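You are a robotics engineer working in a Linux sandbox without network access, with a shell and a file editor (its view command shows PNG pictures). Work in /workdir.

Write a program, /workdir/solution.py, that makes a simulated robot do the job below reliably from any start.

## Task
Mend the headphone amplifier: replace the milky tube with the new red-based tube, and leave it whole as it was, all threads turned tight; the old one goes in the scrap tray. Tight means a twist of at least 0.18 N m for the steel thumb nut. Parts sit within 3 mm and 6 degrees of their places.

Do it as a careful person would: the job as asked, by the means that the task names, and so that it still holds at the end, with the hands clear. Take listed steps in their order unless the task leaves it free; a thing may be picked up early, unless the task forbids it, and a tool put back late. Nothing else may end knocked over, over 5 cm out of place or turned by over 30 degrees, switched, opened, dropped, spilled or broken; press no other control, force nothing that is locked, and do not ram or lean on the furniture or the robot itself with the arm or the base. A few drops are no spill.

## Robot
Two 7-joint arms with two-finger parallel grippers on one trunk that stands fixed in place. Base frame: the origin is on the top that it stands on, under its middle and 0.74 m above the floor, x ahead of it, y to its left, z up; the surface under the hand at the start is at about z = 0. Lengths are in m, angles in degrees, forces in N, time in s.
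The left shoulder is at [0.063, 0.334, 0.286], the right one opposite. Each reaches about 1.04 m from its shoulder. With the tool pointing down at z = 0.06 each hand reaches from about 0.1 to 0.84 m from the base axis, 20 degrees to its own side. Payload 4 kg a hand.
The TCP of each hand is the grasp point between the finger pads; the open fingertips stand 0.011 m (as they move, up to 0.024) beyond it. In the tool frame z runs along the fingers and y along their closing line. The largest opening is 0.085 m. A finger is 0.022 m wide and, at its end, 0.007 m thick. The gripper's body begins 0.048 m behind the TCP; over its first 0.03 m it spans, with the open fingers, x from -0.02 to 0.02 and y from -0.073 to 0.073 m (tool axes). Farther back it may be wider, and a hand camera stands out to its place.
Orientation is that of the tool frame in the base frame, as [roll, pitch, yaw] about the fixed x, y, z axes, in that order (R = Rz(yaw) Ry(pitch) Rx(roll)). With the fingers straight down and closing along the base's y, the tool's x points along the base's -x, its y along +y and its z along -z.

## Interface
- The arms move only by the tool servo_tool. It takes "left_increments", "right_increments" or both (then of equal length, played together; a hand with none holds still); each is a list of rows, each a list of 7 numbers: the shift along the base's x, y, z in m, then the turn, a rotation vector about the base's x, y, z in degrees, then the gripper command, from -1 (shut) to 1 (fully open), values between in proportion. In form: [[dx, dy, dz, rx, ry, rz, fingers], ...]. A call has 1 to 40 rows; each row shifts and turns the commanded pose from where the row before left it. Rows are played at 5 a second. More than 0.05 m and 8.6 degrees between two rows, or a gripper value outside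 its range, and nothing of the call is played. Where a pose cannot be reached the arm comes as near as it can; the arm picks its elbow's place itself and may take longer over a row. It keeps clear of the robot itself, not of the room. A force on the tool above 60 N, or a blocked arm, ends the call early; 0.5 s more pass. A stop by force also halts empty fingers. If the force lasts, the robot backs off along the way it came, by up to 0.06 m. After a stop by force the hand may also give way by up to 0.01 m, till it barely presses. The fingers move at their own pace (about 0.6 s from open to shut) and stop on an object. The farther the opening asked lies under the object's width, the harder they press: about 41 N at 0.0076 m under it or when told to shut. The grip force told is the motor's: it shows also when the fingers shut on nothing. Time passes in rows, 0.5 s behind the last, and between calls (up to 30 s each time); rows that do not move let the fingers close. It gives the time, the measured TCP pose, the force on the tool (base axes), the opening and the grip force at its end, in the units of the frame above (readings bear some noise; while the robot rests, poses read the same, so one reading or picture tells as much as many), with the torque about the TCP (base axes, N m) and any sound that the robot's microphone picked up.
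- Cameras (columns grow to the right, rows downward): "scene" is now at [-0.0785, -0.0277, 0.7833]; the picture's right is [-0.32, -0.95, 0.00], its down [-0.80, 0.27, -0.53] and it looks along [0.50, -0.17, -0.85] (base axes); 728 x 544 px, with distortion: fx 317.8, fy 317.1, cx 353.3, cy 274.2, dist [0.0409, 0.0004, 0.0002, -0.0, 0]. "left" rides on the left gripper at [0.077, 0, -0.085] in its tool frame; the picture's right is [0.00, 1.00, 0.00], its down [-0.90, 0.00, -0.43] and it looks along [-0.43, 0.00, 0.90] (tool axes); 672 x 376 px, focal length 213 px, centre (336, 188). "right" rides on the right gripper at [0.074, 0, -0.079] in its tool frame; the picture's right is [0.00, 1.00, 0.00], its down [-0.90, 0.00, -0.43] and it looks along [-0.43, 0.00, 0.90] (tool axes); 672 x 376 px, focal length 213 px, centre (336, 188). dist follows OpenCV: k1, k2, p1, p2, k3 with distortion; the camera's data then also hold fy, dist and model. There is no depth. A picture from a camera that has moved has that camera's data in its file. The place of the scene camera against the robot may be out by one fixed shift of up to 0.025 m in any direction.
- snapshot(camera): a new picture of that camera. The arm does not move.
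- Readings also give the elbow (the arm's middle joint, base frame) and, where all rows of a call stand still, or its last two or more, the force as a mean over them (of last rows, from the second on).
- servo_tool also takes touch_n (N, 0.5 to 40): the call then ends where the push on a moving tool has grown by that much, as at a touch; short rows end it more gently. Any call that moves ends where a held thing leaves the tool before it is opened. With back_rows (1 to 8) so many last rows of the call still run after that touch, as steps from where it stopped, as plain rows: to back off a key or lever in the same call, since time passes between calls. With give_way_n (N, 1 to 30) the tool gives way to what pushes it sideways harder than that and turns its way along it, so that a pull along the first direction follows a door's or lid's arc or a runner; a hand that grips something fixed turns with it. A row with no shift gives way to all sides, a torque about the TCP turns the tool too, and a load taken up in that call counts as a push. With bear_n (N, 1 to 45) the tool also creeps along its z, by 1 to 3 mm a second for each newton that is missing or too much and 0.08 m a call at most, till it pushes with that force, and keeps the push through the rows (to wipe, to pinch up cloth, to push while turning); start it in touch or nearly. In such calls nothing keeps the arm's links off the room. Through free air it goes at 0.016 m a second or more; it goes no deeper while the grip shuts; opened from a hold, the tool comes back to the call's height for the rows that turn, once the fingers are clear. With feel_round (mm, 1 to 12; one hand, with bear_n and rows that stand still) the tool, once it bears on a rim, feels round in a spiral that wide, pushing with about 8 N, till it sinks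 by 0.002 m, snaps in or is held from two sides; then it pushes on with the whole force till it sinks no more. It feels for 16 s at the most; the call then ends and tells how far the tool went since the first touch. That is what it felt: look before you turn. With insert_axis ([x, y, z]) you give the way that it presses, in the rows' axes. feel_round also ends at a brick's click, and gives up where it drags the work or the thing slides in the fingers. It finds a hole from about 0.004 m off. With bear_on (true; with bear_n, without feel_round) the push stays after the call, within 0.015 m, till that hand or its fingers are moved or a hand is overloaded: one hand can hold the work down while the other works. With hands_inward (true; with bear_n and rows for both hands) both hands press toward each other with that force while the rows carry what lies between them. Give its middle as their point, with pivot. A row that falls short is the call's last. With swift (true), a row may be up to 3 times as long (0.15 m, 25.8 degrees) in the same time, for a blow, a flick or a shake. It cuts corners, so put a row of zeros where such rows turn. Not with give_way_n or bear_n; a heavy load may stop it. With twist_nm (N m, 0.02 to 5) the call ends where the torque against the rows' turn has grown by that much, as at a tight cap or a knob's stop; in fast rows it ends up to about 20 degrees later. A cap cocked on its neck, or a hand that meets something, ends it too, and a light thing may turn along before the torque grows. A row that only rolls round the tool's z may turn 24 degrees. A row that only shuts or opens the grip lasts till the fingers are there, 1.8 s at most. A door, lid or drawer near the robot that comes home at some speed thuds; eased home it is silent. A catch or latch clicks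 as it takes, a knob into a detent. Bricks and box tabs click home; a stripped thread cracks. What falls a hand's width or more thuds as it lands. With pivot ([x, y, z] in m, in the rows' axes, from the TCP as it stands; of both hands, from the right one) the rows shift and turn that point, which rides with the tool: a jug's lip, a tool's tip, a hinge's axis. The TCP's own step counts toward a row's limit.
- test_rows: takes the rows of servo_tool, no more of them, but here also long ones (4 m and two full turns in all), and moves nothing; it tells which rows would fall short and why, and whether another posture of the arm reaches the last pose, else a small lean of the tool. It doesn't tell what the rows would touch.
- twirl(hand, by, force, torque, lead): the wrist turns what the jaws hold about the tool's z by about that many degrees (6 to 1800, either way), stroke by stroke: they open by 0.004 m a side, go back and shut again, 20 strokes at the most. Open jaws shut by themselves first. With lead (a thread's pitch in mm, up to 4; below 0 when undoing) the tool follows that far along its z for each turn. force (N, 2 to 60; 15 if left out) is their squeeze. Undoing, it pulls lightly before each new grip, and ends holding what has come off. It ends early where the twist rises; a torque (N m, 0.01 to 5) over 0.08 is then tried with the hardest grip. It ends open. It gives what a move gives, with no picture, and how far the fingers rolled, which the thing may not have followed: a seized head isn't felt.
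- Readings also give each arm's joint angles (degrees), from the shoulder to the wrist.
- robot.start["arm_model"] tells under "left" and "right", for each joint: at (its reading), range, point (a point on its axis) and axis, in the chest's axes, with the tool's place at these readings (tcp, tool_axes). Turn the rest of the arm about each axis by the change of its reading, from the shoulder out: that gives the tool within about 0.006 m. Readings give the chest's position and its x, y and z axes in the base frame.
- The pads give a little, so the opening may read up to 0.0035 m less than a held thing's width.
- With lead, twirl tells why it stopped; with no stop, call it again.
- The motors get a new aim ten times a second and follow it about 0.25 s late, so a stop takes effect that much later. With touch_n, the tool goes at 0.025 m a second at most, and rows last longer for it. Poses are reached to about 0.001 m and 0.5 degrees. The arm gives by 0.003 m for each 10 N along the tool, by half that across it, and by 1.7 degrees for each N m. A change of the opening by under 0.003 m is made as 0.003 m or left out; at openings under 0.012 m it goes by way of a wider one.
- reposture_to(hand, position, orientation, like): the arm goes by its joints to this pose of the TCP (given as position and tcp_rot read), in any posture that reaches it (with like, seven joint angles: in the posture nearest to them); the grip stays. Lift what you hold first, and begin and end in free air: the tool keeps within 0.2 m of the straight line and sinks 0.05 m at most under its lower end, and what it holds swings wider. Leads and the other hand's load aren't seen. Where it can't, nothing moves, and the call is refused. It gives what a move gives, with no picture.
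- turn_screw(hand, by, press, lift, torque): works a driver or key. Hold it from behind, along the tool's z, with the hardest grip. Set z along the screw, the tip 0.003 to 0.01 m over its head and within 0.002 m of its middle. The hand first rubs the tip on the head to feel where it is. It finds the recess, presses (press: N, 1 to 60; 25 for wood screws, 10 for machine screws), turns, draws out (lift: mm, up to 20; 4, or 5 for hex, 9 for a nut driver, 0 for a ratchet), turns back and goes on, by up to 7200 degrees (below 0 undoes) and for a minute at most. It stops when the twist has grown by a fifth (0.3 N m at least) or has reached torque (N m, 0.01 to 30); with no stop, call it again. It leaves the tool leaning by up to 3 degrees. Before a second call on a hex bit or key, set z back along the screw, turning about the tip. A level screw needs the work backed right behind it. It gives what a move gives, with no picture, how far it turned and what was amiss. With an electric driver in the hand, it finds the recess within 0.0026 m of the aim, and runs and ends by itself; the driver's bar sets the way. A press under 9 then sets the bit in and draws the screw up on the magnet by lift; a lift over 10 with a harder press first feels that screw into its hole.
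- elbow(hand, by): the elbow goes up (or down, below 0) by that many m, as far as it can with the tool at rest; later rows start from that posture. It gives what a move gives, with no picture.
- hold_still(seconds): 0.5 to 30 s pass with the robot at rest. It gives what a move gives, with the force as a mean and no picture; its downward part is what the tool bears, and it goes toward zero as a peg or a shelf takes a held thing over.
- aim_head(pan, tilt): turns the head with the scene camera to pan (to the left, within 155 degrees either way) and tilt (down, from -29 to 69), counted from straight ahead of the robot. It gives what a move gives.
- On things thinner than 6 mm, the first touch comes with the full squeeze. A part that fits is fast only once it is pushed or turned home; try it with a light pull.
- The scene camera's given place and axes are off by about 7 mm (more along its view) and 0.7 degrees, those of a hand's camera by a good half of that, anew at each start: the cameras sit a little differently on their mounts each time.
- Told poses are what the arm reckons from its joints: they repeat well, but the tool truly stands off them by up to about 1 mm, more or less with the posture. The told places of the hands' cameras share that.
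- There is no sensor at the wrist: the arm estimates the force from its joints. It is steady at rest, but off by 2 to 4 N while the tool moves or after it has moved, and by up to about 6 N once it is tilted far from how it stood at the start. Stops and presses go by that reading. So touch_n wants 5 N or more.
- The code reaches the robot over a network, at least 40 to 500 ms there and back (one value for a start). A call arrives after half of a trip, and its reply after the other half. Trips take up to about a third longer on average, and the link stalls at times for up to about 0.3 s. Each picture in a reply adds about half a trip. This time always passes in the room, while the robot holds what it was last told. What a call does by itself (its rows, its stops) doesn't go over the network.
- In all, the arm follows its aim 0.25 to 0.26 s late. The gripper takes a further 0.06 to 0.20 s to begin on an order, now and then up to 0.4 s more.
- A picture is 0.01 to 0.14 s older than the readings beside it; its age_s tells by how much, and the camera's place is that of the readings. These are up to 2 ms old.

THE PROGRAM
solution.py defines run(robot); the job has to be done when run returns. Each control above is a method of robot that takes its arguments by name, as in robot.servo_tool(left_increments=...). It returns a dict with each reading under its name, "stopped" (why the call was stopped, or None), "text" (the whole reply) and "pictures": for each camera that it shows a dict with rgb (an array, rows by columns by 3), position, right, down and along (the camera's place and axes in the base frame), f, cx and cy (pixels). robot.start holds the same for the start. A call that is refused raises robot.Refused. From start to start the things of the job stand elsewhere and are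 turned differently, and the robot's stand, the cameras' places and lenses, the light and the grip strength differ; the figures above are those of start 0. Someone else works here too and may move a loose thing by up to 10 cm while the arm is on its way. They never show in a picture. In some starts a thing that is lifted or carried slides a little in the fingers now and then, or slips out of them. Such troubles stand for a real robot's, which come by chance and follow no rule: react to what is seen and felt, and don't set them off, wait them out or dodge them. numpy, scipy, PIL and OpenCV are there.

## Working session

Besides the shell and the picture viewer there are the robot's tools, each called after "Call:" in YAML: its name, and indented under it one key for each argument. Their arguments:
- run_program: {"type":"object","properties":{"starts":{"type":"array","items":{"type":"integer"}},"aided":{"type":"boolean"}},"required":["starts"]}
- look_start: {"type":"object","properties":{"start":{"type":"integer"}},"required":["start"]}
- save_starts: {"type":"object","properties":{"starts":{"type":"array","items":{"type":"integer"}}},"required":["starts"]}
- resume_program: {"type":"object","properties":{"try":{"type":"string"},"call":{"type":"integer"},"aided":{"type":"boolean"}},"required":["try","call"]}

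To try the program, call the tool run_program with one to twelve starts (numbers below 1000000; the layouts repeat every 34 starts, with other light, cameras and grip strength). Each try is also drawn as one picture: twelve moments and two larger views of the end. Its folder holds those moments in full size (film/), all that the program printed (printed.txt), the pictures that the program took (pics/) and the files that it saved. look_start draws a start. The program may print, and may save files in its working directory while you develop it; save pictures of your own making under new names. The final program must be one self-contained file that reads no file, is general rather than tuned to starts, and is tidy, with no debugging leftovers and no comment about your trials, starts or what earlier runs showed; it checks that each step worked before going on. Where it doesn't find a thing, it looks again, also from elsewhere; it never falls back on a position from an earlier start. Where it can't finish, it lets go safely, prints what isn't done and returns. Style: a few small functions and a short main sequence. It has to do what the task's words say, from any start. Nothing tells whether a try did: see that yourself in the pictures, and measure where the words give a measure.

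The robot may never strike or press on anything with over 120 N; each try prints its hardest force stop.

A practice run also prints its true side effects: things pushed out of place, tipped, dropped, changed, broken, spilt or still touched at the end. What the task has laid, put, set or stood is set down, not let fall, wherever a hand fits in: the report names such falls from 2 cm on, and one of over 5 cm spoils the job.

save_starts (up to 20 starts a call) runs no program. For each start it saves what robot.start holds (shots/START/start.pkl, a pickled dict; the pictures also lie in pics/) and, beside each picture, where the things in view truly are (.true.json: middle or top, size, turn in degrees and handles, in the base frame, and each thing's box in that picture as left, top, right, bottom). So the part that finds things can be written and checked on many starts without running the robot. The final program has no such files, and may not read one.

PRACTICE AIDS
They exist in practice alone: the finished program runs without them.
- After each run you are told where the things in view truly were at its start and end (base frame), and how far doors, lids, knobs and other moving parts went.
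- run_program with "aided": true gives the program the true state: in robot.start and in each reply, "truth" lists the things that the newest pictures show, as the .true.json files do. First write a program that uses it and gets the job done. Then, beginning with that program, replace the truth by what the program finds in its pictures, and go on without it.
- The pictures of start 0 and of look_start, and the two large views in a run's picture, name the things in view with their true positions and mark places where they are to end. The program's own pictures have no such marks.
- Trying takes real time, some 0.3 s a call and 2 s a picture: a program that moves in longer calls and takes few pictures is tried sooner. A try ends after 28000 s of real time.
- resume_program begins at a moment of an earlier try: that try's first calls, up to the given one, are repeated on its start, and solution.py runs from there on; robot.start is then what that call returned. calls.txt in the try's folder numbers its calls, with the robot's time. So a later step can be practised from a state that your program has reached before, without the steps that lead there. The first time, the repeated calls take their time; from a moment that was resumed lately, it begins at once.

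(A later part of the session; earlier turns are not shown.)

View /workdir/start0/pics/000_scene.png

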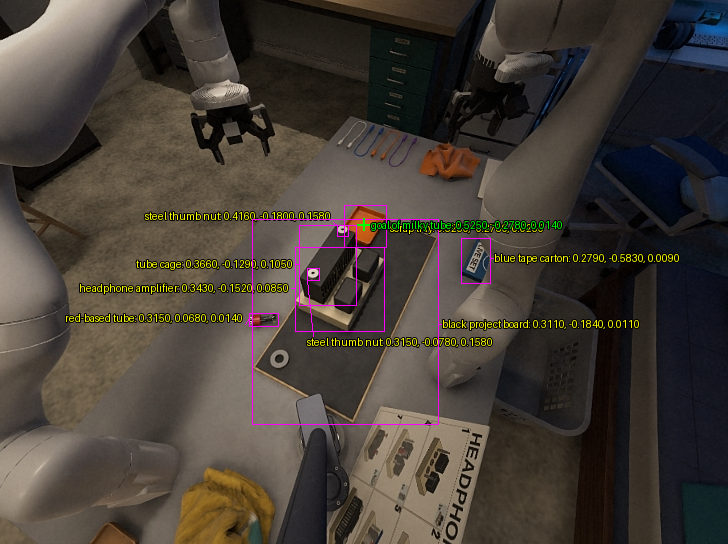

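```bash
cd /workdir && cat tools/base.py; ls runs/008_start0 runs/008_start0/pics runs/009_start0/pics runs/013_start0/pics runs/015_start0/pics runs/016_start0/pics runs/020_start0/pics | head -300; ls /tmp/*.npy
```

```text
import numpy as np, cv2
from scipy.spatial.transform import Rotation as Rot
np.set_printoptions(precision=4,suppress=True,linewidth=200)
def rot_of(r,h): return Rot.from_euler('xyz',r[h+'_tcp_rot'],degrees=True).as_matrix()
def Rz(a): return Rot.from_euler('z',a,degrees=True).as_matrix()
def down(yaw): return Rz(yaw)@np.diag([-1.,1,-1])
def gv(w): return float(np.clip(w/0.085*2-1,-1,1))
STD=('time_s','left_','right_','chest','head pan','left joints','right joints','truth')
class Arm:
    def __init__(s,robot,h,g=1.0):
        s.robot=robot; s.h=h; s.r=robot.start; s.g=g; s.sync(); s.L=None
    def sync(s): s.cp=s.p; s.cR=s.R
    @property
    def p(s): return np.array(s.r[s.h+'_position'],float)
    @property
    def R(s): return rot_of(s.r,s.h)
    @property
    def F(s): return np.array(s.r[s.h+'_ft_force'],float)
    @property
    def w(s): return s.r[s.h+'_grip_width']
    def show(s,tag=''):
        r=s.r;h=s.h
        print(tag,'t',r['time_s'],'p',r[h+'_position'],r[h+'_tcp_rot'],'e',np.round((s.p-s.cp)*1000,1),'F',r[h+'_ft_force'],'T',r[h+'_ft_torque'],'w',r[h+'_grip_width'],r[h+'_finger_force'],'q7',r[h+'_joint angles'][6],[l for l in r['text'].split('\n') if not l.startswith(STD)] or '')
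    def rows(s,p,R,step=0.04,ang=8,g=None):
        d=np.array(p)-s.cp; rv=np.degrees(Rot.from_matrix(R@s.cR.T).as_rotvec())
        n=max(1,int(np.ceil(max(np.linalg.norm(d)/step,np.linalg.norm(rv)/ang))))
        return [[*(d/n),*(rv/n),s.g if g is None else g] for _ in range(n)]
    def servo(s,rows,tag='',**k):
        rows=np.array(rows,float); c=np.cumsum(rows[:,:6],0); c=np.c_[c[:,:3].round(4),c[:,3:].round(1)]; rows[:,:6]=np.diff(c,axis=0,prepend=0); rows=rows.round(4).tolist()
        for i in range(0,len(rows),40):
            s.r=s.robot.servo_tool(**{s.h+'_increments':rows[i:i+40]},**k)
            for r in rows[i:i+40]:
                s.cp=s.cp+r[:3]; s.cR=Rot.from_rotvec(np.radians(r[3:6])).as_matrix()@s.cR
            s.show(tag)
            if s.r['stopped'] or 'out of reach' in s.r['text'] or 'bear_n' in k or 'give_way_n' in k: s.sync(); break
        return s.r
    def go(s,p,R=None,step=0.04,tag='',ang=8,**k):
        R=s.cR if R is None else R
        return s.servo(s.rows(p,R,step,ang),tag,**k)
    def by(s,d,step=0.04,tag='',**k): return s.go(s.cp+d,None,step,tag,**k)
    def turn(s,ang,dz=0,per=23,tag='turn',**k):
        n=int(np.ceil(abs(ang)/per))
        return s.servo([[0,0,dz/n,0,0,ang/n,s.g]]*n,tag,**k)
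    def grip(s,w,n=1,tag='grip'):
        s.g=gv(w); return s.servo([[0]*6+[s.g]]*n,tag)
    def call(s,name,**k):
        s.r=getattr(s.robot,name)(hand=s.h,**k); s.sync(); s.show(name); return s.r
    def snap(s,names=(),cam=None):
        r=s.robot.snapshot(camera=cam or s.h)
        for t in r.get('truth',[]):
            if any(n in t['name'] for n in names): print('   ',{k:v for k,v in t.items() if k not in ('box',)})
        return r
    def truth(s,name):
        return [t for t in s.r.get('truth',[]) if name in t['name']]
    def cam_to(s,pos,look,hint):
        a=np.array(look,float)-pos; a/=np.linalg.norm(a)
        d=np.array(hint,float); d-=a*(d@a); d/=np.linalg.norm(d)
        C=np.stack([np.cross(d,a),d,a],1)
        Ct=np.array([[0,1,0],[-0.903,0,-0.43],[-0.43,0,0.903]]).T
        R=Rot.from_matrix(C@Ct.T).as_matrix()
        return np.array(pos)-R@np.array([0.075,0,-0.082]),R
O=np.array([0.3655,-0.129,0]); Y=135
L=lambda x,y,z: O+Rz(Y)@np.array([x,y,z])
def frame(z,x):
    z=np.array(z,float);z/=np.linalg.norm(z);x=np.array(x,float);x-=z*(x@z);x/=np.linalg.norm(x)
    return np.stack([x,np.cross(z,x),z],1)
def ik(h,p,R):
    s=1 if h=='left' else -1
    d=np.array(p)-0.3095*R[:,2]-[0.06,0.33*s,0.286]; n=np.linalg.norm(d); a,b=0.4208,0.3144
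    if not .243<n<.734: return None
    az=np.arctan2(d[1],d[0]); q2=np.arccos(d[2]/n)-np.arccos((a*a+n*n-b*b)/(2*a*n)); q4=np.arccos((n*n-a*a-b*b)/(2*a*b))
    w=Rot.from_matrix(Rot.from_euler('ZY',[az,q2+q4]).as_matrix().T@R@np.diag([-1,-1,1])).as_euler('ZYZ')
    return np.degrees([-s*az,q2,0,q4,s*w[0],w[1],s*w[2]])
Z=np.array([0,0,1.])
runs/008_start0:
calls.txt
film
film.png
pics
printed.txt
solution.py

runs/008_start0/pics:
174_left.json
174_left.png
176_left.json
176_left.png
178_left.json
178_left.png
180_left.json
180_left.png
183_left.json
183_left.png
190_left.json
190_left.png
192_left.json
192_left.png
194_left.json
194_left.png
196_left.json
196_left.png
199_left.json
199_left.png
201_left.json
201_left.png
205_left.json
205_left.png
207_left.json
207_left.png
209_left.json
209_left.png

runs/009_start0/pics:
215_left.json
215_left.png
218_left.json
218_left.png
220_left.json
220_left.png
226_left.json
226_left.png
229_left.json
229_left.png
231_left.json
231_left.png
233_left.json
233_left.png
238_left.json
238_left.png
244_left.json
244_left.png
247_left.json
247_left.png
249_left.json
249_left.png
253_left.json
253_left.png
255_left.json
255_left.png
264_left.json
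264_left.png
266_left.json
266_left.png
271_left.json
271_left.png
274_left.json
274_left.png
278_left.json
278_left.png
280_left.json
280_left.png

runs/013_start0/pics:
293_left.json
293_left.png
295_left.json
295_left.png
297_left.json
297_left.png
299_left.json
299_left.png
301_left.json
301_left.png
303_left.json
303_left.png
305_left.json
305_left.png
308_left.json
308_left.png
310_left.json
310_left.png
312_left.json
312_left.png
315_left.json
315_left.png
317_left.json
317_left.png
319_left.json
319_left.png
321_left.json
321_left.png
323_left.json
323_left.png
325_left.json
325_left.png
328_left.json
328_left.png
344_left.json
344_left.png

runs/015_start0/pics:
175_left.json
175_left.png
180_left.json
180_left.png
186_left.json
186_left.png
191_left.json
191_left.png
196_left.json
196_left.png
201_left.json
201_left.png
207_left.json
207_left.png
212_left.json
212_left.png
217_left.json
217_left.png
223_left.json
223_left.png
228_left.json
228_left.png
233_left.json
233_left.png
238_left.json
238_left.png
241_left.json
241_left.png
261_left.json
261_left.png
263_left.json
263_left.png
266_left.json
266_left.png
269_left.json
269_left.png
274_left.json
274_left.png
279_left.json
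279_left.png
284_left.json
284_left.png
290_left.json
290_left.png
295_left.json
295_left.png
300_left.json
300_left.png
305_left.json
305_left.png
311_left.json
311_left.png
316_left.json
316_left.png
321_left.json
321_left.png
326_left.json
326_left.png
335_left.json
335_left.png
337_left.json
337_left.png
339_left.json
339_left.png
342_left.json
342_left.png
347_left.json
347_left.png
353_left.json
353_left.png
358_left.json
358_left.png
363_left.json
363_left.png
368_left.json
368_left.png
374_left.json
374_left.png
379_left.json
379_left.png
384_left.json
384_left.png
390_left.json
390_left.png
395_left.json
395_left.png
400_left.json
400_left.png

runs/016_start0/pics:
175_left.json
175_left.png
179_left.json
179_left.png
182_left.json
182_left.png
184_left.json
184_left.png
193_left.json
193_left.png
201_left.json
201_left.png
210_left.json
210_left.png
218_left.json
218_left.png
227_left.json
227_left.png
230_left.json
230_left.png
235_left.json
235_left.png
241_left.json
241_left.png
247_left.json
247_left.png
252_left.json
252_left.png
258_left.json
258_left.png
263_left.json
263_left.png
265_left.json
265_left.png
267_left.json
267_left.png
269_left.json
269_left.png
271_left.json
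271_left.png
273_left.json
273_left.png
275_left.json
275_left.png
277_left.json
277_left.png
279_left.json
279_left.png
281_left.json
281_left.png
284_left.json
284_left.png
286_left.json
286_left.png
288_left.json
288_left.png
290_left.json
290_left.png

runs/020_start0/pics:
361_left.json
361_left.png
365_left.json
365_left.png
367_left.json
367_left.png
369_left.json
369_left.png
373_left.json
373_left.png
375_left.json
375_left.png
377_left.json
377_left.png
380_left.json
380_left.png
382_left.json
382_left.png
384_left.json
384_left.png
387_left.json
387_left.png
389_left.json
389_left.png
391_left.json
391_left.png
395_left.json
395_left.png
397_left.json
397_left.png
399_left.json
399_left.png
401_left.json
/tmp/cal0.npy
/tmp/cal0L.npy
/tmp/cal1.npy
/tmp/cal11.npy
/tmp/cal14.npy
/tmp/cal15.npy
/tmp/cal18.npy
/tmp/cal2.npy
/tmp/cal3.npy
/tmp/cal30.npy
/tmp/cal5.npy
/tmp/cal8.npy
/tmp/cal9.npy
/tmp/x0.npy
```

```bash
cd /workdir && cat tools/sheet.py; cat runs/008_start0/solution.py | tail -50; cat runs/009_start0/solution.py | tail -60
```

```text
import sys,cv2,numpy as np
def sheet(files,out,cols=2,scale=1.0,labels=None):
    ims=[cv2.imread(f) if isinstance(f,str) else f for f in files]
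    h=max(i.shape[0] for i in ims);w=max(i.shape[1] for i in ims)
    rows=(len(ims)+cols-1)//cols
    S=np.zeros((rows*h,cols*w,3),np.uint8)
    for k,i in enumerate(ims):
        i=i.copy()
        lab=labels[k] if labels else (files[k][-28:] if isinstance(files[k],str) else str(k))
        cv2.putText(i,lab,(3,12),0,0.4,(0,255,255),1)
        S[(k//cols)*h:(k//cols)*h+i.shape[0],(k%cols)*w:(k%cols)*w+i.shape[1]]=i
    if scale!=1: S=cv2.resize(S,None,fx=scale,fy=scale,interpolation=cv2.INTER_AREA if scale<1 else cv2.INTER_CUBIC)
    cv2.imwrite(out,S)
if __name__=='__main__':
    sheet(sys.argv[4:],sys.argv[1],int(sys.argv[2]),float(sys.argv[3]))
        s.r=getattr(s.robot,name)(hand=s.h,**k); s.sync(); s.show(name); return s.r
    def snap(s,names=(),cam=None):
        r=s.robot.snapshot(camera=cam or s.h)
        for t in r.get('truth',[]):
            if any(n in t['name'] for n in names): print('   ',{k:v for k,v in t.items() if k not in ('box',)})
        return r
    def truth(s,name):
        return [t for t in s.r.get('truth',[]) if name in t['name']]
    def cam_to(s,pos,look,hint):
        a=np.array(look,float)-pos; a/=np.linalg.norm(a)
        d=np.array(hint,float); d-=a*(d@a); d/=np.linalg.norm(d)
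        C=np.stack([np.cross(d,a),d,a],1)
        Ct=np.array([[0,1,0],[-0.903,0,-0.43],[-0.43,0,0.903]]).T
        R=Rot.from_matrix(C@Ct.T).as_matrix()
        return np.array(pos)-R@np.array([0.075,0,-0.082]),R
O=np.array([0.3655,-0.129,0]); Y=135
L=lambda x,y,z: O+Rz(Y)@np.array([x,y,z])
def run(robot):
    a=Arm(robot,'left',g=gv(0.075))
    N=['cage','bar','shield','tube','amplifier']
    a.go(L(0,0,0.21),down(-45)); a.snap()
    a.go(L(0,0,0.145))
    a.snap()
    a.grip(0.048)
    a.snap()
    a.by([0,0,0.02],step=0.005)
    a.by([0,0,0.10],step=0.02)
    a.call('hold_still',seconds=1) if 0 else None
    a.snap(['cage'])
    a.go(L(-0.2,0.14,0.265))
    a.go(L(-0.2,0.14,0.11))
    a.go(L(-0.2,0.14,0.09),touch_n=6)
    a.grip(0.075)
    a.by([0,0,0.15])
    r=a.snap()
    for t in r['truth']: print(t)
    a.g=1
    a.go(L(0,0,0.22),down(45)); a.snap()
    a.go(L(0,0,0.185),down(45)); a.snap()
    a.go(L(0.072,0,0.185),down(45)); a.snap()
    a.go(L(0.0,0,0.185),down(-45)); a.snap()
    a.go(L(-0.05,0,0.185),down(-45)); a.snap()
    a.go(L(0,0,0.22),down(45))
    a.go(L(0,0,0.22),down(135))
    a.go(L(0,0,0.2),down(225)); a.snap()
    a.go(L(0,-0.06,0.17),down(225)); a.snap()
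    a.go(L(0,-0.07,0.12),down(225)); a.snap()
    a.go(L(0,-0.07,0.22),down(225))
    a.go(L(0,0,0.22),down(135))
    a.go(L(0,0,0.22),down(45))
                s.cp=s.cp+r[:3]; s.cR=Rot.from_rotvec(np.radians(r[3:6])).as_matrix()@s.cR
            s.show(tag)
            if s.r['stopped'] or 'out of reach' in s.r['text'] or 'bear_n' in k or 'give_way_n' in k: s.sync(); break
        return s.r
    def go(s,p,R=None,step=0.04,tag='',ang=8,**k):
        R=s.cR if R is None else R
        return s.servo(s.rows(p,R,step,ang),tag,**k)
    def by(s,d,step=0.04,tag='',**k): return s.go(s.cp+d,None,step,tag,**k)
    def turn(s,ang,dz=0,per=23,tag='turn',**k):
        n=int(np.ceil(abs(ang)/per))
        return s.servo([[0,0,dz/n,0,0,ang/n,s.g]]*n,tag,**k)
    def grip(s,w,n=1,tag='grip'):
        s.g=gv(w); return s.servo([[0]*6+[s.g]]*n,tag)
    def call(s,name,**k):
        s.r=getattr(s.robot,name)(hand=s.h,**k); s.sync(); s.show(name); return s.r
    def snap(s,names=(),cam=None):
        r=s.robot.snapshot(camera=cam or s.h)
        for t in r.get('truth',[]):
            if any(n in t['name'] for n in names): print('   ',{k:v for k,v in t.items() if k not in ('box',)})
        return r
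    def truth(s,name):
        return [t for t in s.r.get('truth',[]) if name in t['name']]
    def cam_to(s,pos,look,hint):
        a=np.array(look,float)-pos; a/=np.linalg.norm(a)
        d=np.array(hint,float); d-=a*(d@a); d/=np.linalg.norm(d)
        C=np.stack([np.cross(d,a),d,a],1)
        Ct=np.array([[0,1,0],[-0.903,0,-0.43],[-0.43,0,0.903]]).T
        R=Rot.from_matrix(C@Ct.T).as_matrix()
        return np.array(pos)-R@np.array([0.075,0,-0.082]),R
O=np.array([0.3655,-0.129,0]); Y=135
L=lambda x,y,z: O+Rz(Y)@np.array([x,y,z])
def run(robot):
    a=Arm(robot,'left',g=gv(0.035))
    a.go(L(0,0,0.2),down(135))
    a.go(L(0,0,0.1615)); a.snap()
    a.grip(0.012); a.snap(['bar'])
    a.by([0,0,0.03],step=0.008); a.snap(['bar'])
    a.go(L(-0.05,-0.22,0.2)); a.go(L(-0.05,-0.22,0.035)); a.go(L(-0.05,-0.22,0.015),touch_n=6); a.grip(0.04); a.by([0,0,0.04]); a.snap(['bar'])
    a.g=gv(0.055); a.by([0,0,0.15])
    a.go(L(0,0,0.19)); a.snap()
    a.go(L(0,0,0.13)); a.snap()
    a.grip(0.034); a.snap(['shield'])
    a.by([0,0,0.004],step=0.001); a.by([0,0,0.004],step=0.001); a.by([0,0,0.09],step=0.015); a.snap(['shield','milky'])
    a.go(L(-0.05,-0.14,0.23)); a.go(L(-0.05,-0.14,0.08)); a.go(L(-0.05,-0.14,0.06),touch_n=6); a.grip(0.055); a.by([0,0,0.04]); a.snap(['shield'])
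    a.g=gv(0.045); a.by([0,0,0.1])
    a.go(L(0,0,0.17)); a.snap()
    a.go(L(0,0,0.17),down(225)); a.snap()
    a.go(L(0,0,0.17),down(135));
    a.go(L(0,0,0.122)); a.snap()
    a.grip(0.018); a.snap(['milky'])
    for k in range(8): a.by([0,0,0.002],step=0.001)
    a.snap(['milky','amplifier'])
    a.by([0,0,0.07],step=0.015); a.snap(['milky'])
    a.go(L(-0.218,-0.008,0.21))
    a.go(L(-0.218,-0.008,0.09)); a.go(L(-0.218,-0.008,0.06),touch_n=6);  a.snap(['milky']); a.grip(0.05); a.by([0,0,0.06]); a.snap(['milky'])
    a.by([0,0,0.08]); a.g=1
    a.go(L(0,0,0.2),down(225))
    a.go(L(0,0.04,0.16)); a.snap()
    a.go(L(0,0,0.12)); a.snap()
    a.go(L(0,0,0.2))
```

```bash
cd /workdir && R=runs/009_start0/pics; python3 tools/sheet.py view/a.png 3 0.9 runs/008_start0/pics/{174,178,183}_left.png $R/{215,220,226,229,231,238,244,249,253,264,274,280}_left.png
```

```text
(no output)
```

View /workdir/view/a.png

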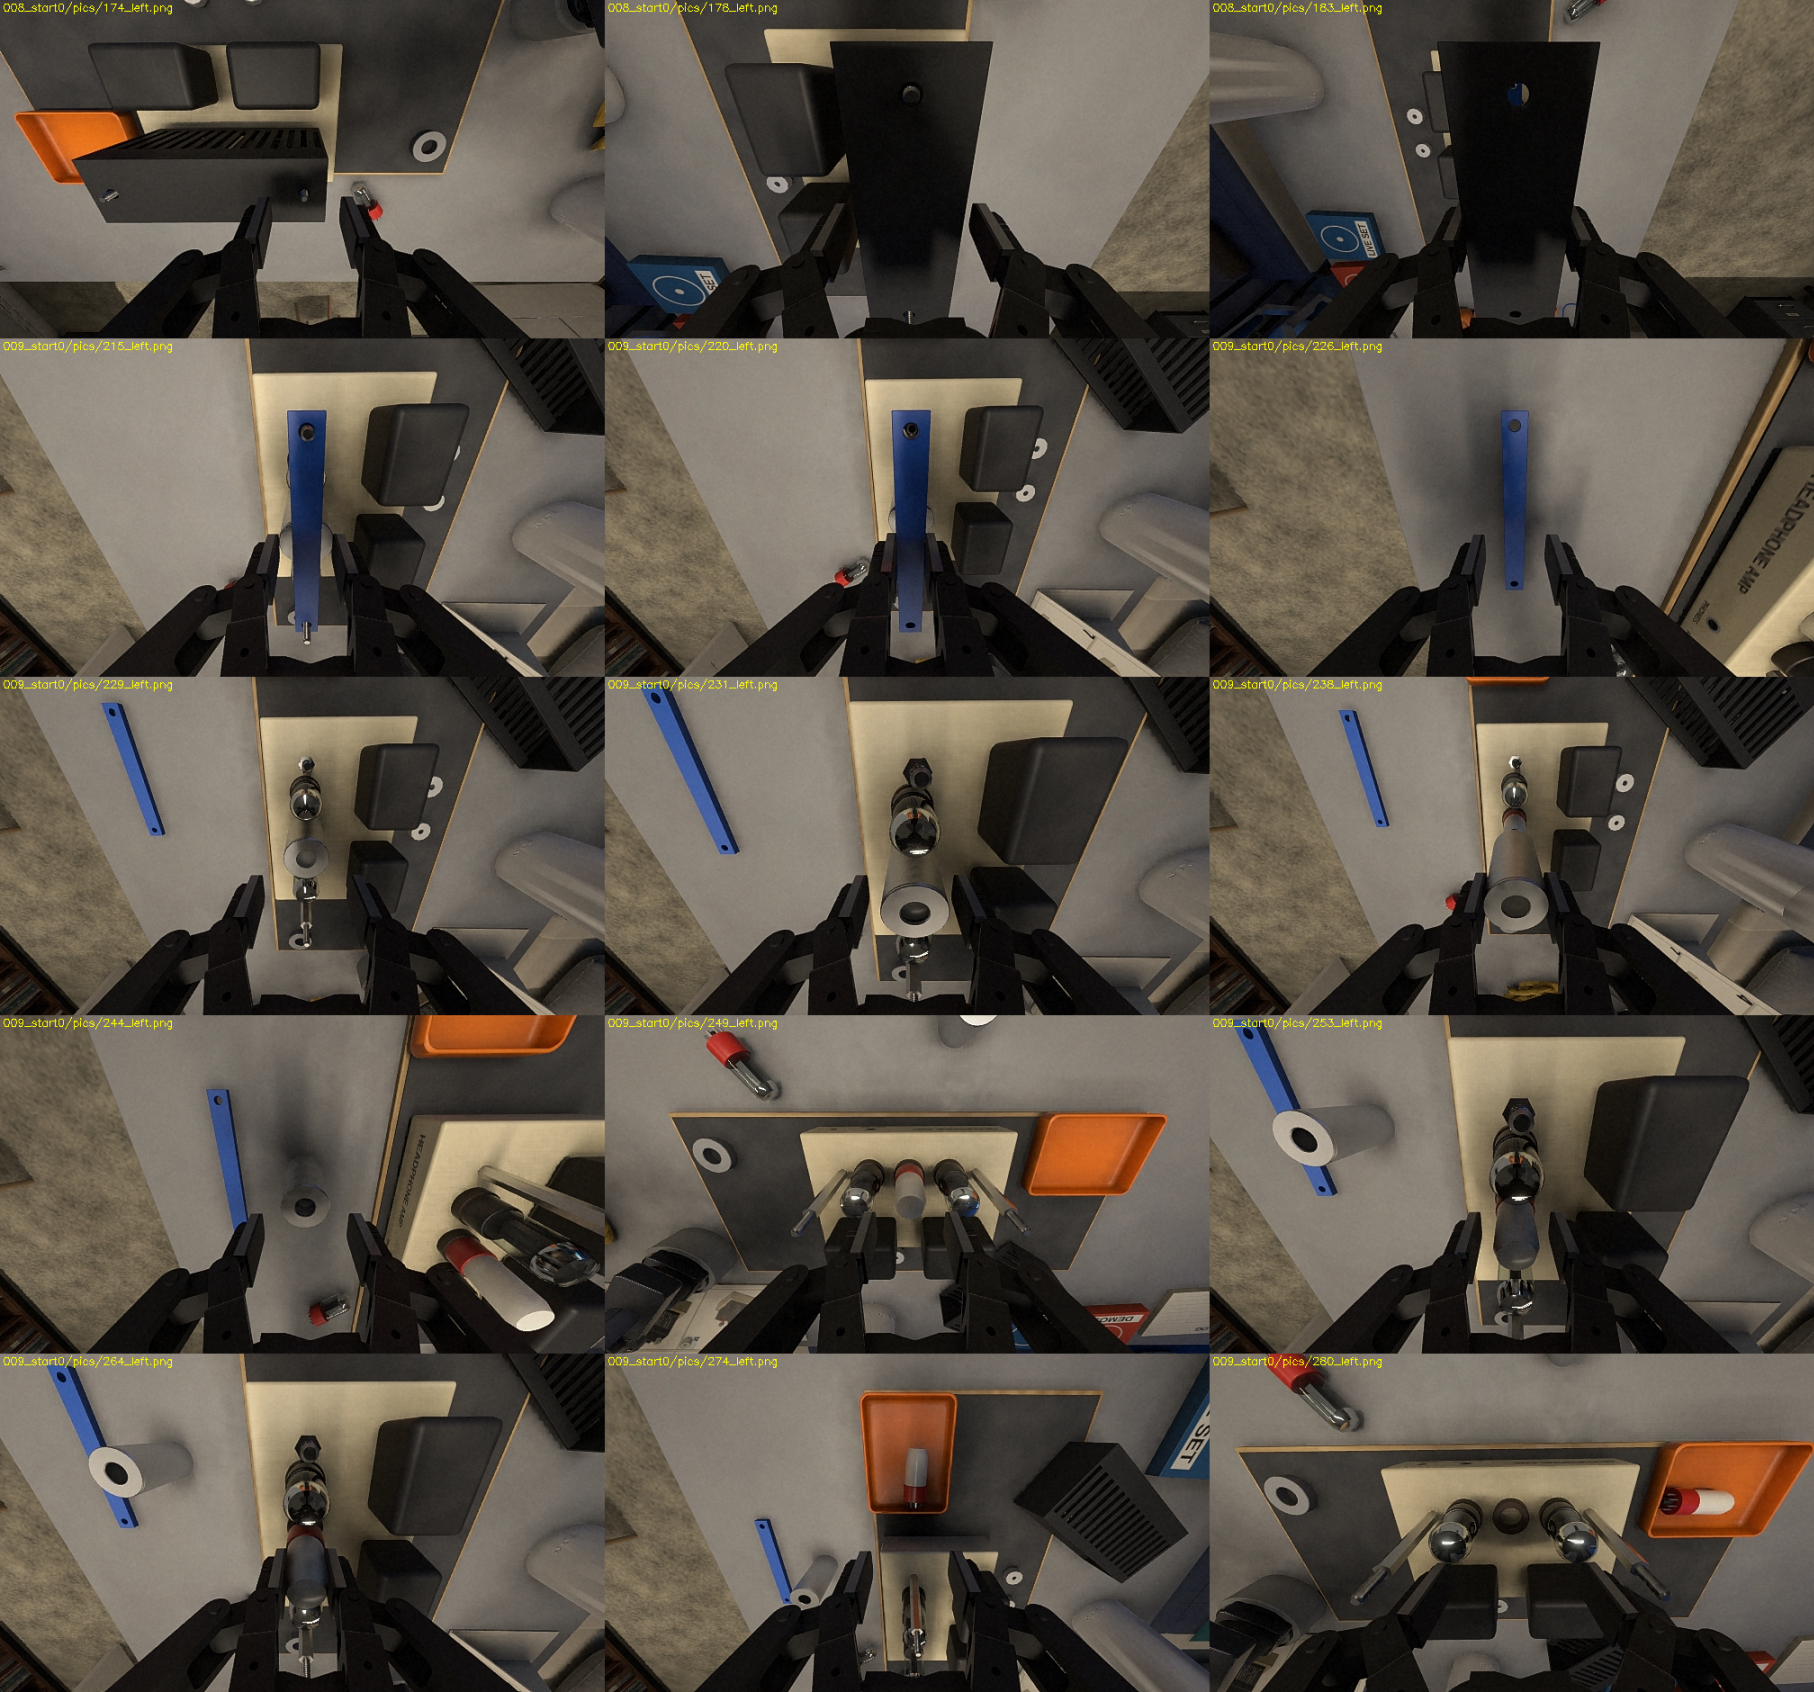

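```bash
cd /workdir && for r in 013 017 018 019 020; do echo "=== $r"; sed -n '/^def run/,$p' runs/${r}_start0/solution.py | head -60; done; cut -c1-260 runs/019_start0/printed.txt | head -30
```

```text
=== 013
def run(robot):
    a=Arm(robot,'left')
    a.by([0,0,0.09])
    u=Rz(-98)[:,0]; c=np.array([0.315,0.068,0])
    R=frame(-Z,-u)
    a.g=gv(0.045)
    a.go(c+[0,0,0.25],R)
    a.go(c+0.004*u+[0,0,0.08])
    a.go(c+0.004*u+[0,0,0.028],step=0.02,touch_n=8)
    a.grip(0.018)
    a.by([0,0,0.08])
    u2=Rz(70)[:,0]; c2=np.array([0.37,0.13,0])
    a.go(c2+[0,0,0.11],frame(-Z,-u2))
    a.go(c2+[0,0,0.035]); a.by([0,0,-0.015],step=0.004,touch_n=6)
    a.grip(0.045); a.by([0,0,0.08]); r=a.snap(['red-based'])
    c2=np.array([t for t in r['truth'] if 'red-based' in t['name']][0]['centre'])*[1,1,0]
    h=-u2; R=frame(h-Z,h+Z)
    p=c2+0.0105*u2+0.014*Z-0.014*R[:,2]
    print(ik('left',p,R))
    a.go(p-0.06*R[:,2],R); a.snap(['red-based']); print(a.r['left_joint angles'])
    a.go(p,step=0.02,touch_n=8); a.snap()
    a.grip(0.018); a.snap(['red-based'])
    a.by([0,0,0.08]); a.snap(['red-based'])
    q7=a.r['left_joint angles'][6]; s=-np.sign(q7)
    a.servo([[0,0,0,*(a.cR[:,2]*s*22.5),a.g]]*8,'roll'); a.snap(['red-based']); print(a.r['left_joint angles'])
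    a.go(L(0.22,0.05,0.12)); a.snap(['red-based'])
    a.go(L(0.22,0.05,0.08));a.by([0,0,-0.03],step=0.004,touch_n=6); a.snap(['red-based'])
    a.grip(0.045);a.snap(['red-based']); a.by(-0.06*a.cR[:,2]); a.snap(['red-based'])
    a.by([0,0,0.1]); r=a.snap(['red-based'])
    c3=np.array([t for t in r['truth'] if 'red-based' in t['name']][0]['centre'])*[1,1,0]
    q=ik('left',c3+[0,0,0.25],down(135));print(q)
    a.call('reposture_to',position=list(c3+[0,0,0.25]),orientation=[180,0,-45],like=list(q)); a.snap(['red-based'])
    a.go(c3+[0,0,0.13],down(135)); a.snap(['red-based'])
    a.go(c3+[0,0,0.072],step=0.02,touch_n=8); a.snap()
    a.grip(0.018); a.snap(['red-based'])
    a.go(c3+[0,0,0.25]); a.snap(['red-based'])
    a.go(L(0,0,0.25)); a.go(L(0,0,0.14)); a.snap(['red-based'])
    for k in range(14):
        a.by([0,0,-0.002]); 
        if a.F[2]>35: break
    a.snap(['red-based'])
=== 017
def run(robot):
    a=Arm(robot,'left',gv(0.045))
    sh=a.show; a.show=lambda t='':None
    def nut(tag):
        r=robot.snapshot(camera='left'); n=[t for t in r['truth'] if 'nut' in t['name']]
        n=min(n,key=lambda t:np.linalg.norm(np.array(t['centre'])-a.p)) if n else {}
        print('  ',tag,(Rz(-135)@(a.p-O)*1000).round(1),'F',a.F,'Tz',a.r['left_ft_torque'][2],'w',a.w,'q7',a.r['left_joint angles'][6],n.get('centre'),n.get('yaw'),n.get('tilt'),n.get('foot_top_z'),[l[:70] for l in a.r['text'].split('\n') if not l.startswith(STD)])
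    def fine(p,n=3):
        for k in range(n):
            e=(p-a.p)*[1,1,0]
            if np.linalg.norm(e)<0.0003: break
            a.by(e)
    a.by([0,0,0.05]); c=np.array([0.2375,-0.229,0])
    a.go(c+[0,0,0.23],down(45)); a.go(c+[0,0,0.09]); nut('above'); robot.hold_still(seconds=2); c=np.array([0.186,-0.192,0]); a.go(c+[0,0,0.09],down(40)); nut('again'); a.go(c+[0,0,0.036]); a.grip(0.018); nut('got'); a.go(c+[0,0,0.22]); nut('up')
    for d in [(0.003,0),(0.002,0),(0,0.002),(0.001,0),(0,0)]:
        a.go(a.cp*[1,1,0]+[0,0,0.195]);a.go(L(0.072+d[0],d[1],0.195),down(195)); a.go(L(0.072+d[0],d[1],0.189)); fine(L(0.072+d[0],d[1],0))
        a.by([0,0,-0.012],step=0.003,touch_n=6); nut(f'touch {d}')
    for k in range(15):
        a.by([0,0,-0.002]) if k==0 else None
        a.turn(-180,dz=-0.0005,twist_nm=0.3); nut(f'stroke {k}')
        if a.r['stopped']: break
        a.grip(0.04); a.turn(180); a.grip(0.018)
    for k in range(12):
        a.turn(-4); nut('more')
    a.grip(0.04); nut('open')
=== 018
def run(robot):
    a=Arm(robot,'left',gv(0.018))
    sh=a.show; a.show=lambda t='':None
    def nut(tag):
        r=robot.snapshot(camera='left'); n=[t for t in r['truth'] if 'nut' in t['name']]
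        n=min(n,key=lambda t:np.linalg.norm(np.array(t['centre'])-a.p)) if n else {}
        print('  ',tag,a.r['time_s'],(Rz(-135)@(a.p-O)*1000).round(1),'F',a.F,'Tz',a.r['left_ft_torque'][2],'w',a.w,'q7',a.r['left_joint angles'][6],n.get('centre'),n.get('yaw'),n.get('tilt'),n.get('foot_top_z'),[l[:370] for l in a.r['text'].split('\n') if not l.startswith(STD)])
    def fine(p,n=3):
        for k in range(n):
            e=(p-a.p)*[1,1,0]
            if np.linalg.norm(e)<0.0003: break
            a.by(e)
    nut('start')
    for d in [(0.002,0),(-0.002,0),(0,-0.001),(0,0.003),(0,0)]:
        a.go(a.cp*[1,1,0]+[0,0,0.195]);a.go(L(0.072+d[0],d[1],0.195),down(195)); a.go(L(0.072+d[0],d[1],0.189)); fine(L(0.072+d[0],d[1],0))
        a.by([0,0,-0.012],step=0.003,touch_n=6); nut(f'touch {d}')
        a.servo([[0]*6+[a.g]]*3,bear_n=8,feel_round=4); nut('felt')
    for k in range(16):
        a.turn(-180,dz=-0.0005,twist_nm=0.4); nut(f'stroke {k}')
        if a.r['stopped']: break
        if k==0: a.by([0,0,0.006]); nut('pull'); a.by([0,0,-0.006])
        a.grip(0.04); a.turn(180); a.grip(0.018)
    for k in range(10):
        a.turn(-4); nut('more')
    a.grip(0.04); nut('open')
=== 019
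def run(robot):
    a=Arm(robot,'left',gv(0.018))
    sh=a.show; a.show=lambda t='':None
    def nut(tag):
        r=robot.snapshot(camera='left'); n=[t for t in r['truth'] if 'nut' in t['name']]
        n=min(n,key=lambda t:np.linalg.norm(np.array(t['centre'])-a.p)) if n else {}
        print('  ',tag,a.r['time_s'],(Rz(-135)@(a.p-O)*1000).round(1),'F',a.F,'Tz',a.r['left_ft_torque'][2],'w',a.w,'q7',a.r['left_joint angles'][6],n.get('centre'),n.get('yaw'),n.get('tilt'),n.get('foot_top_z'),[l[:70] for l in a.r['text'].split('\n') if not l.startswith(STD)])
    def fine(p,n=3):
        for k in range(n):
            e=(p-a.p)*[1,1,0]
            if np.linalg.norm(e)<0.0003: break
            a.by(e)
    a.go(a.cp*[1,1,0]+[0,0,0.195]);a.go(L(0.072,0,0.195),down(195)); a.go(L(0.072,0,0.188))
    ok=[]
    for dx in np.arange(-1.2,1.3,0.6):
      for dy in np.arange(-0.6,2.5,0.6):
        a.go(L(0.072+dx/1000,dy/1000,0.188)); p0=Rz(-135)@(a.p-O)*1000
        a.go(L(0.072+dx/1000,dy/1000,0.180),step=0.004); p=Rz(-135)@(a.p-O)*1000
        print('peck',round(dx,1),round(dy,1),p0.round(1),p.round(1),a.F)
        if p[2]<183.6: ok.append(p)
        a.by([0,0,0.008])
    c=np.mean(ok,0)/1000; print(c); nut('mapped')
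    for k in range(8):
        a.go(L(c[0],c[1],0.187)); fine(L(c[0],c[1],0)); a.by([0,0,-0.008],step=0.004); nut('try')
        if a.p[2]<0.1836: break
    else: return
    for k in range(16):
        a.turn(-180,dz=-0.0005,twist_nm=0.4); nut(f'stroke {k}')
        if a.r['stopped']: break
        if k==0: a.by([0,0,0.007]); nut('pull'); a.by([0,0,-0.0035])
        a.grip(0.04); a.turn(180); a.grip(0.018)
    for k in range(10):
        a.turn(-4); nut('more')
    a.grip(0.04); nut('open')
=== 020
def run(robot):
    a=Arm(robot,'left',gv(0.04))
    sh=a.show; a.show=lambda t='':None
    def nut(tag):
        r=robot.snapshot(camera='left'); n=[t for t in r['truth'] if 'nut' in t['name']]
        n=min(n,key=lambda t:np.linalg.norm(np.array(t['centre'])-a.p)) if n else {}
        print('  ',tag,a.r['time_s'],(Rz(-135)@(a.p-O)*1000).round(1),'ez',round((a.p-a.cp)[2]*1000,1),'F',a.F,'Tz',a.r['left_ft_torque'][2],'w',a.w,a.r['left_finger_force'],'q7',a.r['left_joint angles'][6],n.get('centre'),n.get('yaw'),n.get('tilt'),n.get('foot_top_z'),[l[:70] for l in a.r['text'].split('\n') if not l.startswith(STD)])
    a.go(L(0.0722,0.001,0.180)); a.turn(140); a.grip(0.018); nut('start')
    for k in range(7):
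        if k<4:
            a.turn(-180,dz=-0.0005); nut(f'stroke {k}')
        else:
            for j in range(12):
                a.turn(-15); nut(f'part {k} {j}')
        a.grip(0.04); nut('open'); a.turn(180); a.grip(0.018); nut('shut')
    a.grip(0)
    for j in range(12):
        a.turn(-5); nut(f'hard {j}')
    a.grip(0.04); nut('open')
peck -1.2 -0.6 [ 70.9  -0.4 187.7] [ 71.3  -0.2 182.6] [-3.   4.3  7.2]
peck -1.2 0.0 [ 71.3  -0.1 187.8] [ 71.4  -0.3 182.7] [-1.6  3.2  6.8]
peck -1.2 0.6 [ 71.1   1.1 187.9] [ 71.6   0.1 182.6] [-3.1  4.6  6.1]
peck -1.2 1.2 [ 71.1   1.1 187.6] [ 71.6   0.5 182.8] [-1.9  3.8  7.1]
peck -1.2 1.8 [ 71.1   1.8 186.9] [ 71.4   1.1 182.7] [-1.9  4.   7.3]
peck -1.2 2.4 [ 70.8   2.5 186.8] [ 71.5   2.1 182.6] [-2.1  2.2  9.1]
peck -0.6 -0.6 [ 71.4  -0.6 187.6] [ 71.1  -0.6 184.7] [-2.5  2.8 11.6]
peck -0.6 0.0 [ 71.1  -0.6 186.6] [ 70.7   0.  184.8] [-0.2  2.1 11.5]
peck -0.6 0.6 [ 71.6   0.6 186.6] [ 71.3   1.  182.8] [-1.6  2.6  9.2]
peck -0.6 1.2 [ 71.1   0.8 186.5] [ 71.2   1.1 182.6] [-1.7  3.1  8.6]
peck -0.6 1.8 [ 71.1   1.1 186.5] [ 71.3   1.7 182.6] [-2.4  3.2  8.4]
peck -0.6 2.4 [ 71.3   1.6 186.6] [ 71.1   1.8 182.5] [-1.   3.3  7.2]
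peck 0.0 -0.6 [ 71.8  -1.1 186.2] [ 71.3  -1.1 184.5] [-2.5  2.9 11.9]
peck 0.0 0.0 [ 71.9  -0.8 185.9] [ 71.3  -0.1 182.2] [-2.5  0.8  7.8]
peck 0.0 0.6 [ 72.3   0.5 185.8] [ 71.5   0.2 182.2] [-1.8  0.6  8.3]
peck 0.0 1.2 [ 71.8   0.2 186. ] [ 71.8   0.3 182.1] [-1.5  2.8  7.9]
peck 0.0 1.8 [ 72.2   1.9 185.7] [ 71.6   1.5 181.9] [-0.8  1.6  8.1]
peck 0.0 2.4 [ 71.8   1.3 185.5] [ 71.6   1.6 181.7] [-0.9  4.6  7.8]
peck 0.6 -0.6 [ 73.   -0.6 185.6] [ 72.1  -1.1 183.9] [-1.5  2.5 11.5]
peck 0.6 0.0 [ 72.8  -0.8 185.8] [ 71.9  -0.1 181.4] [-1.3  1.4  8. ]
peck 0.6 0.6 [ 71.8   0.  185.2] [ 72.5   0.2 181.4] [-1.2  1.4  8.5]
peck 0.6 1.2 [ 72.2   0.2 185.3] [ 72.3   0.7 181.4] [-2.5  2.3  8.1]
peck 0.6 1.8 [ 73.1   1.1 185.1] [ 72.4   1.  181.4] [-1.5  3.3  8.5]
peck 0.6 2.4 [ 72.4   2.3 185.5] [ 72.3   1.3 181.2] [-2.5  2.4  8. ]
peck 1.2 -0.6 [ 73.2  -0.6 184.8] [ 73.4  -1.4 183. ] [-2.7  1.9 11.7]
peck 1.2 0.0 [ 72.8  -0.6 184.9] [ 72.8   0.1 180.9] [-2.   0.3  7.8]
peck 1.2 0.6 [ 73.1  -0.  185.4] [ 72.8   0.2 180.8] [-1.9  1.5  9.7]
peck 1.2 1.2 [ 73.3   0.6 184.3] [ 73.    0.3 180.7] [-1.1  1.9  7.8]
peck 1.2 1.8 [ 73.5   1.8 184.4] [ 72.9   1.2 180.6] [-2.2  1.9  8.2]
peck 1.2 2.4 [ 73.3   1.3 184.7] [ 72.8   1.8 180.7] [-0.9  2.5  8.4]
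```

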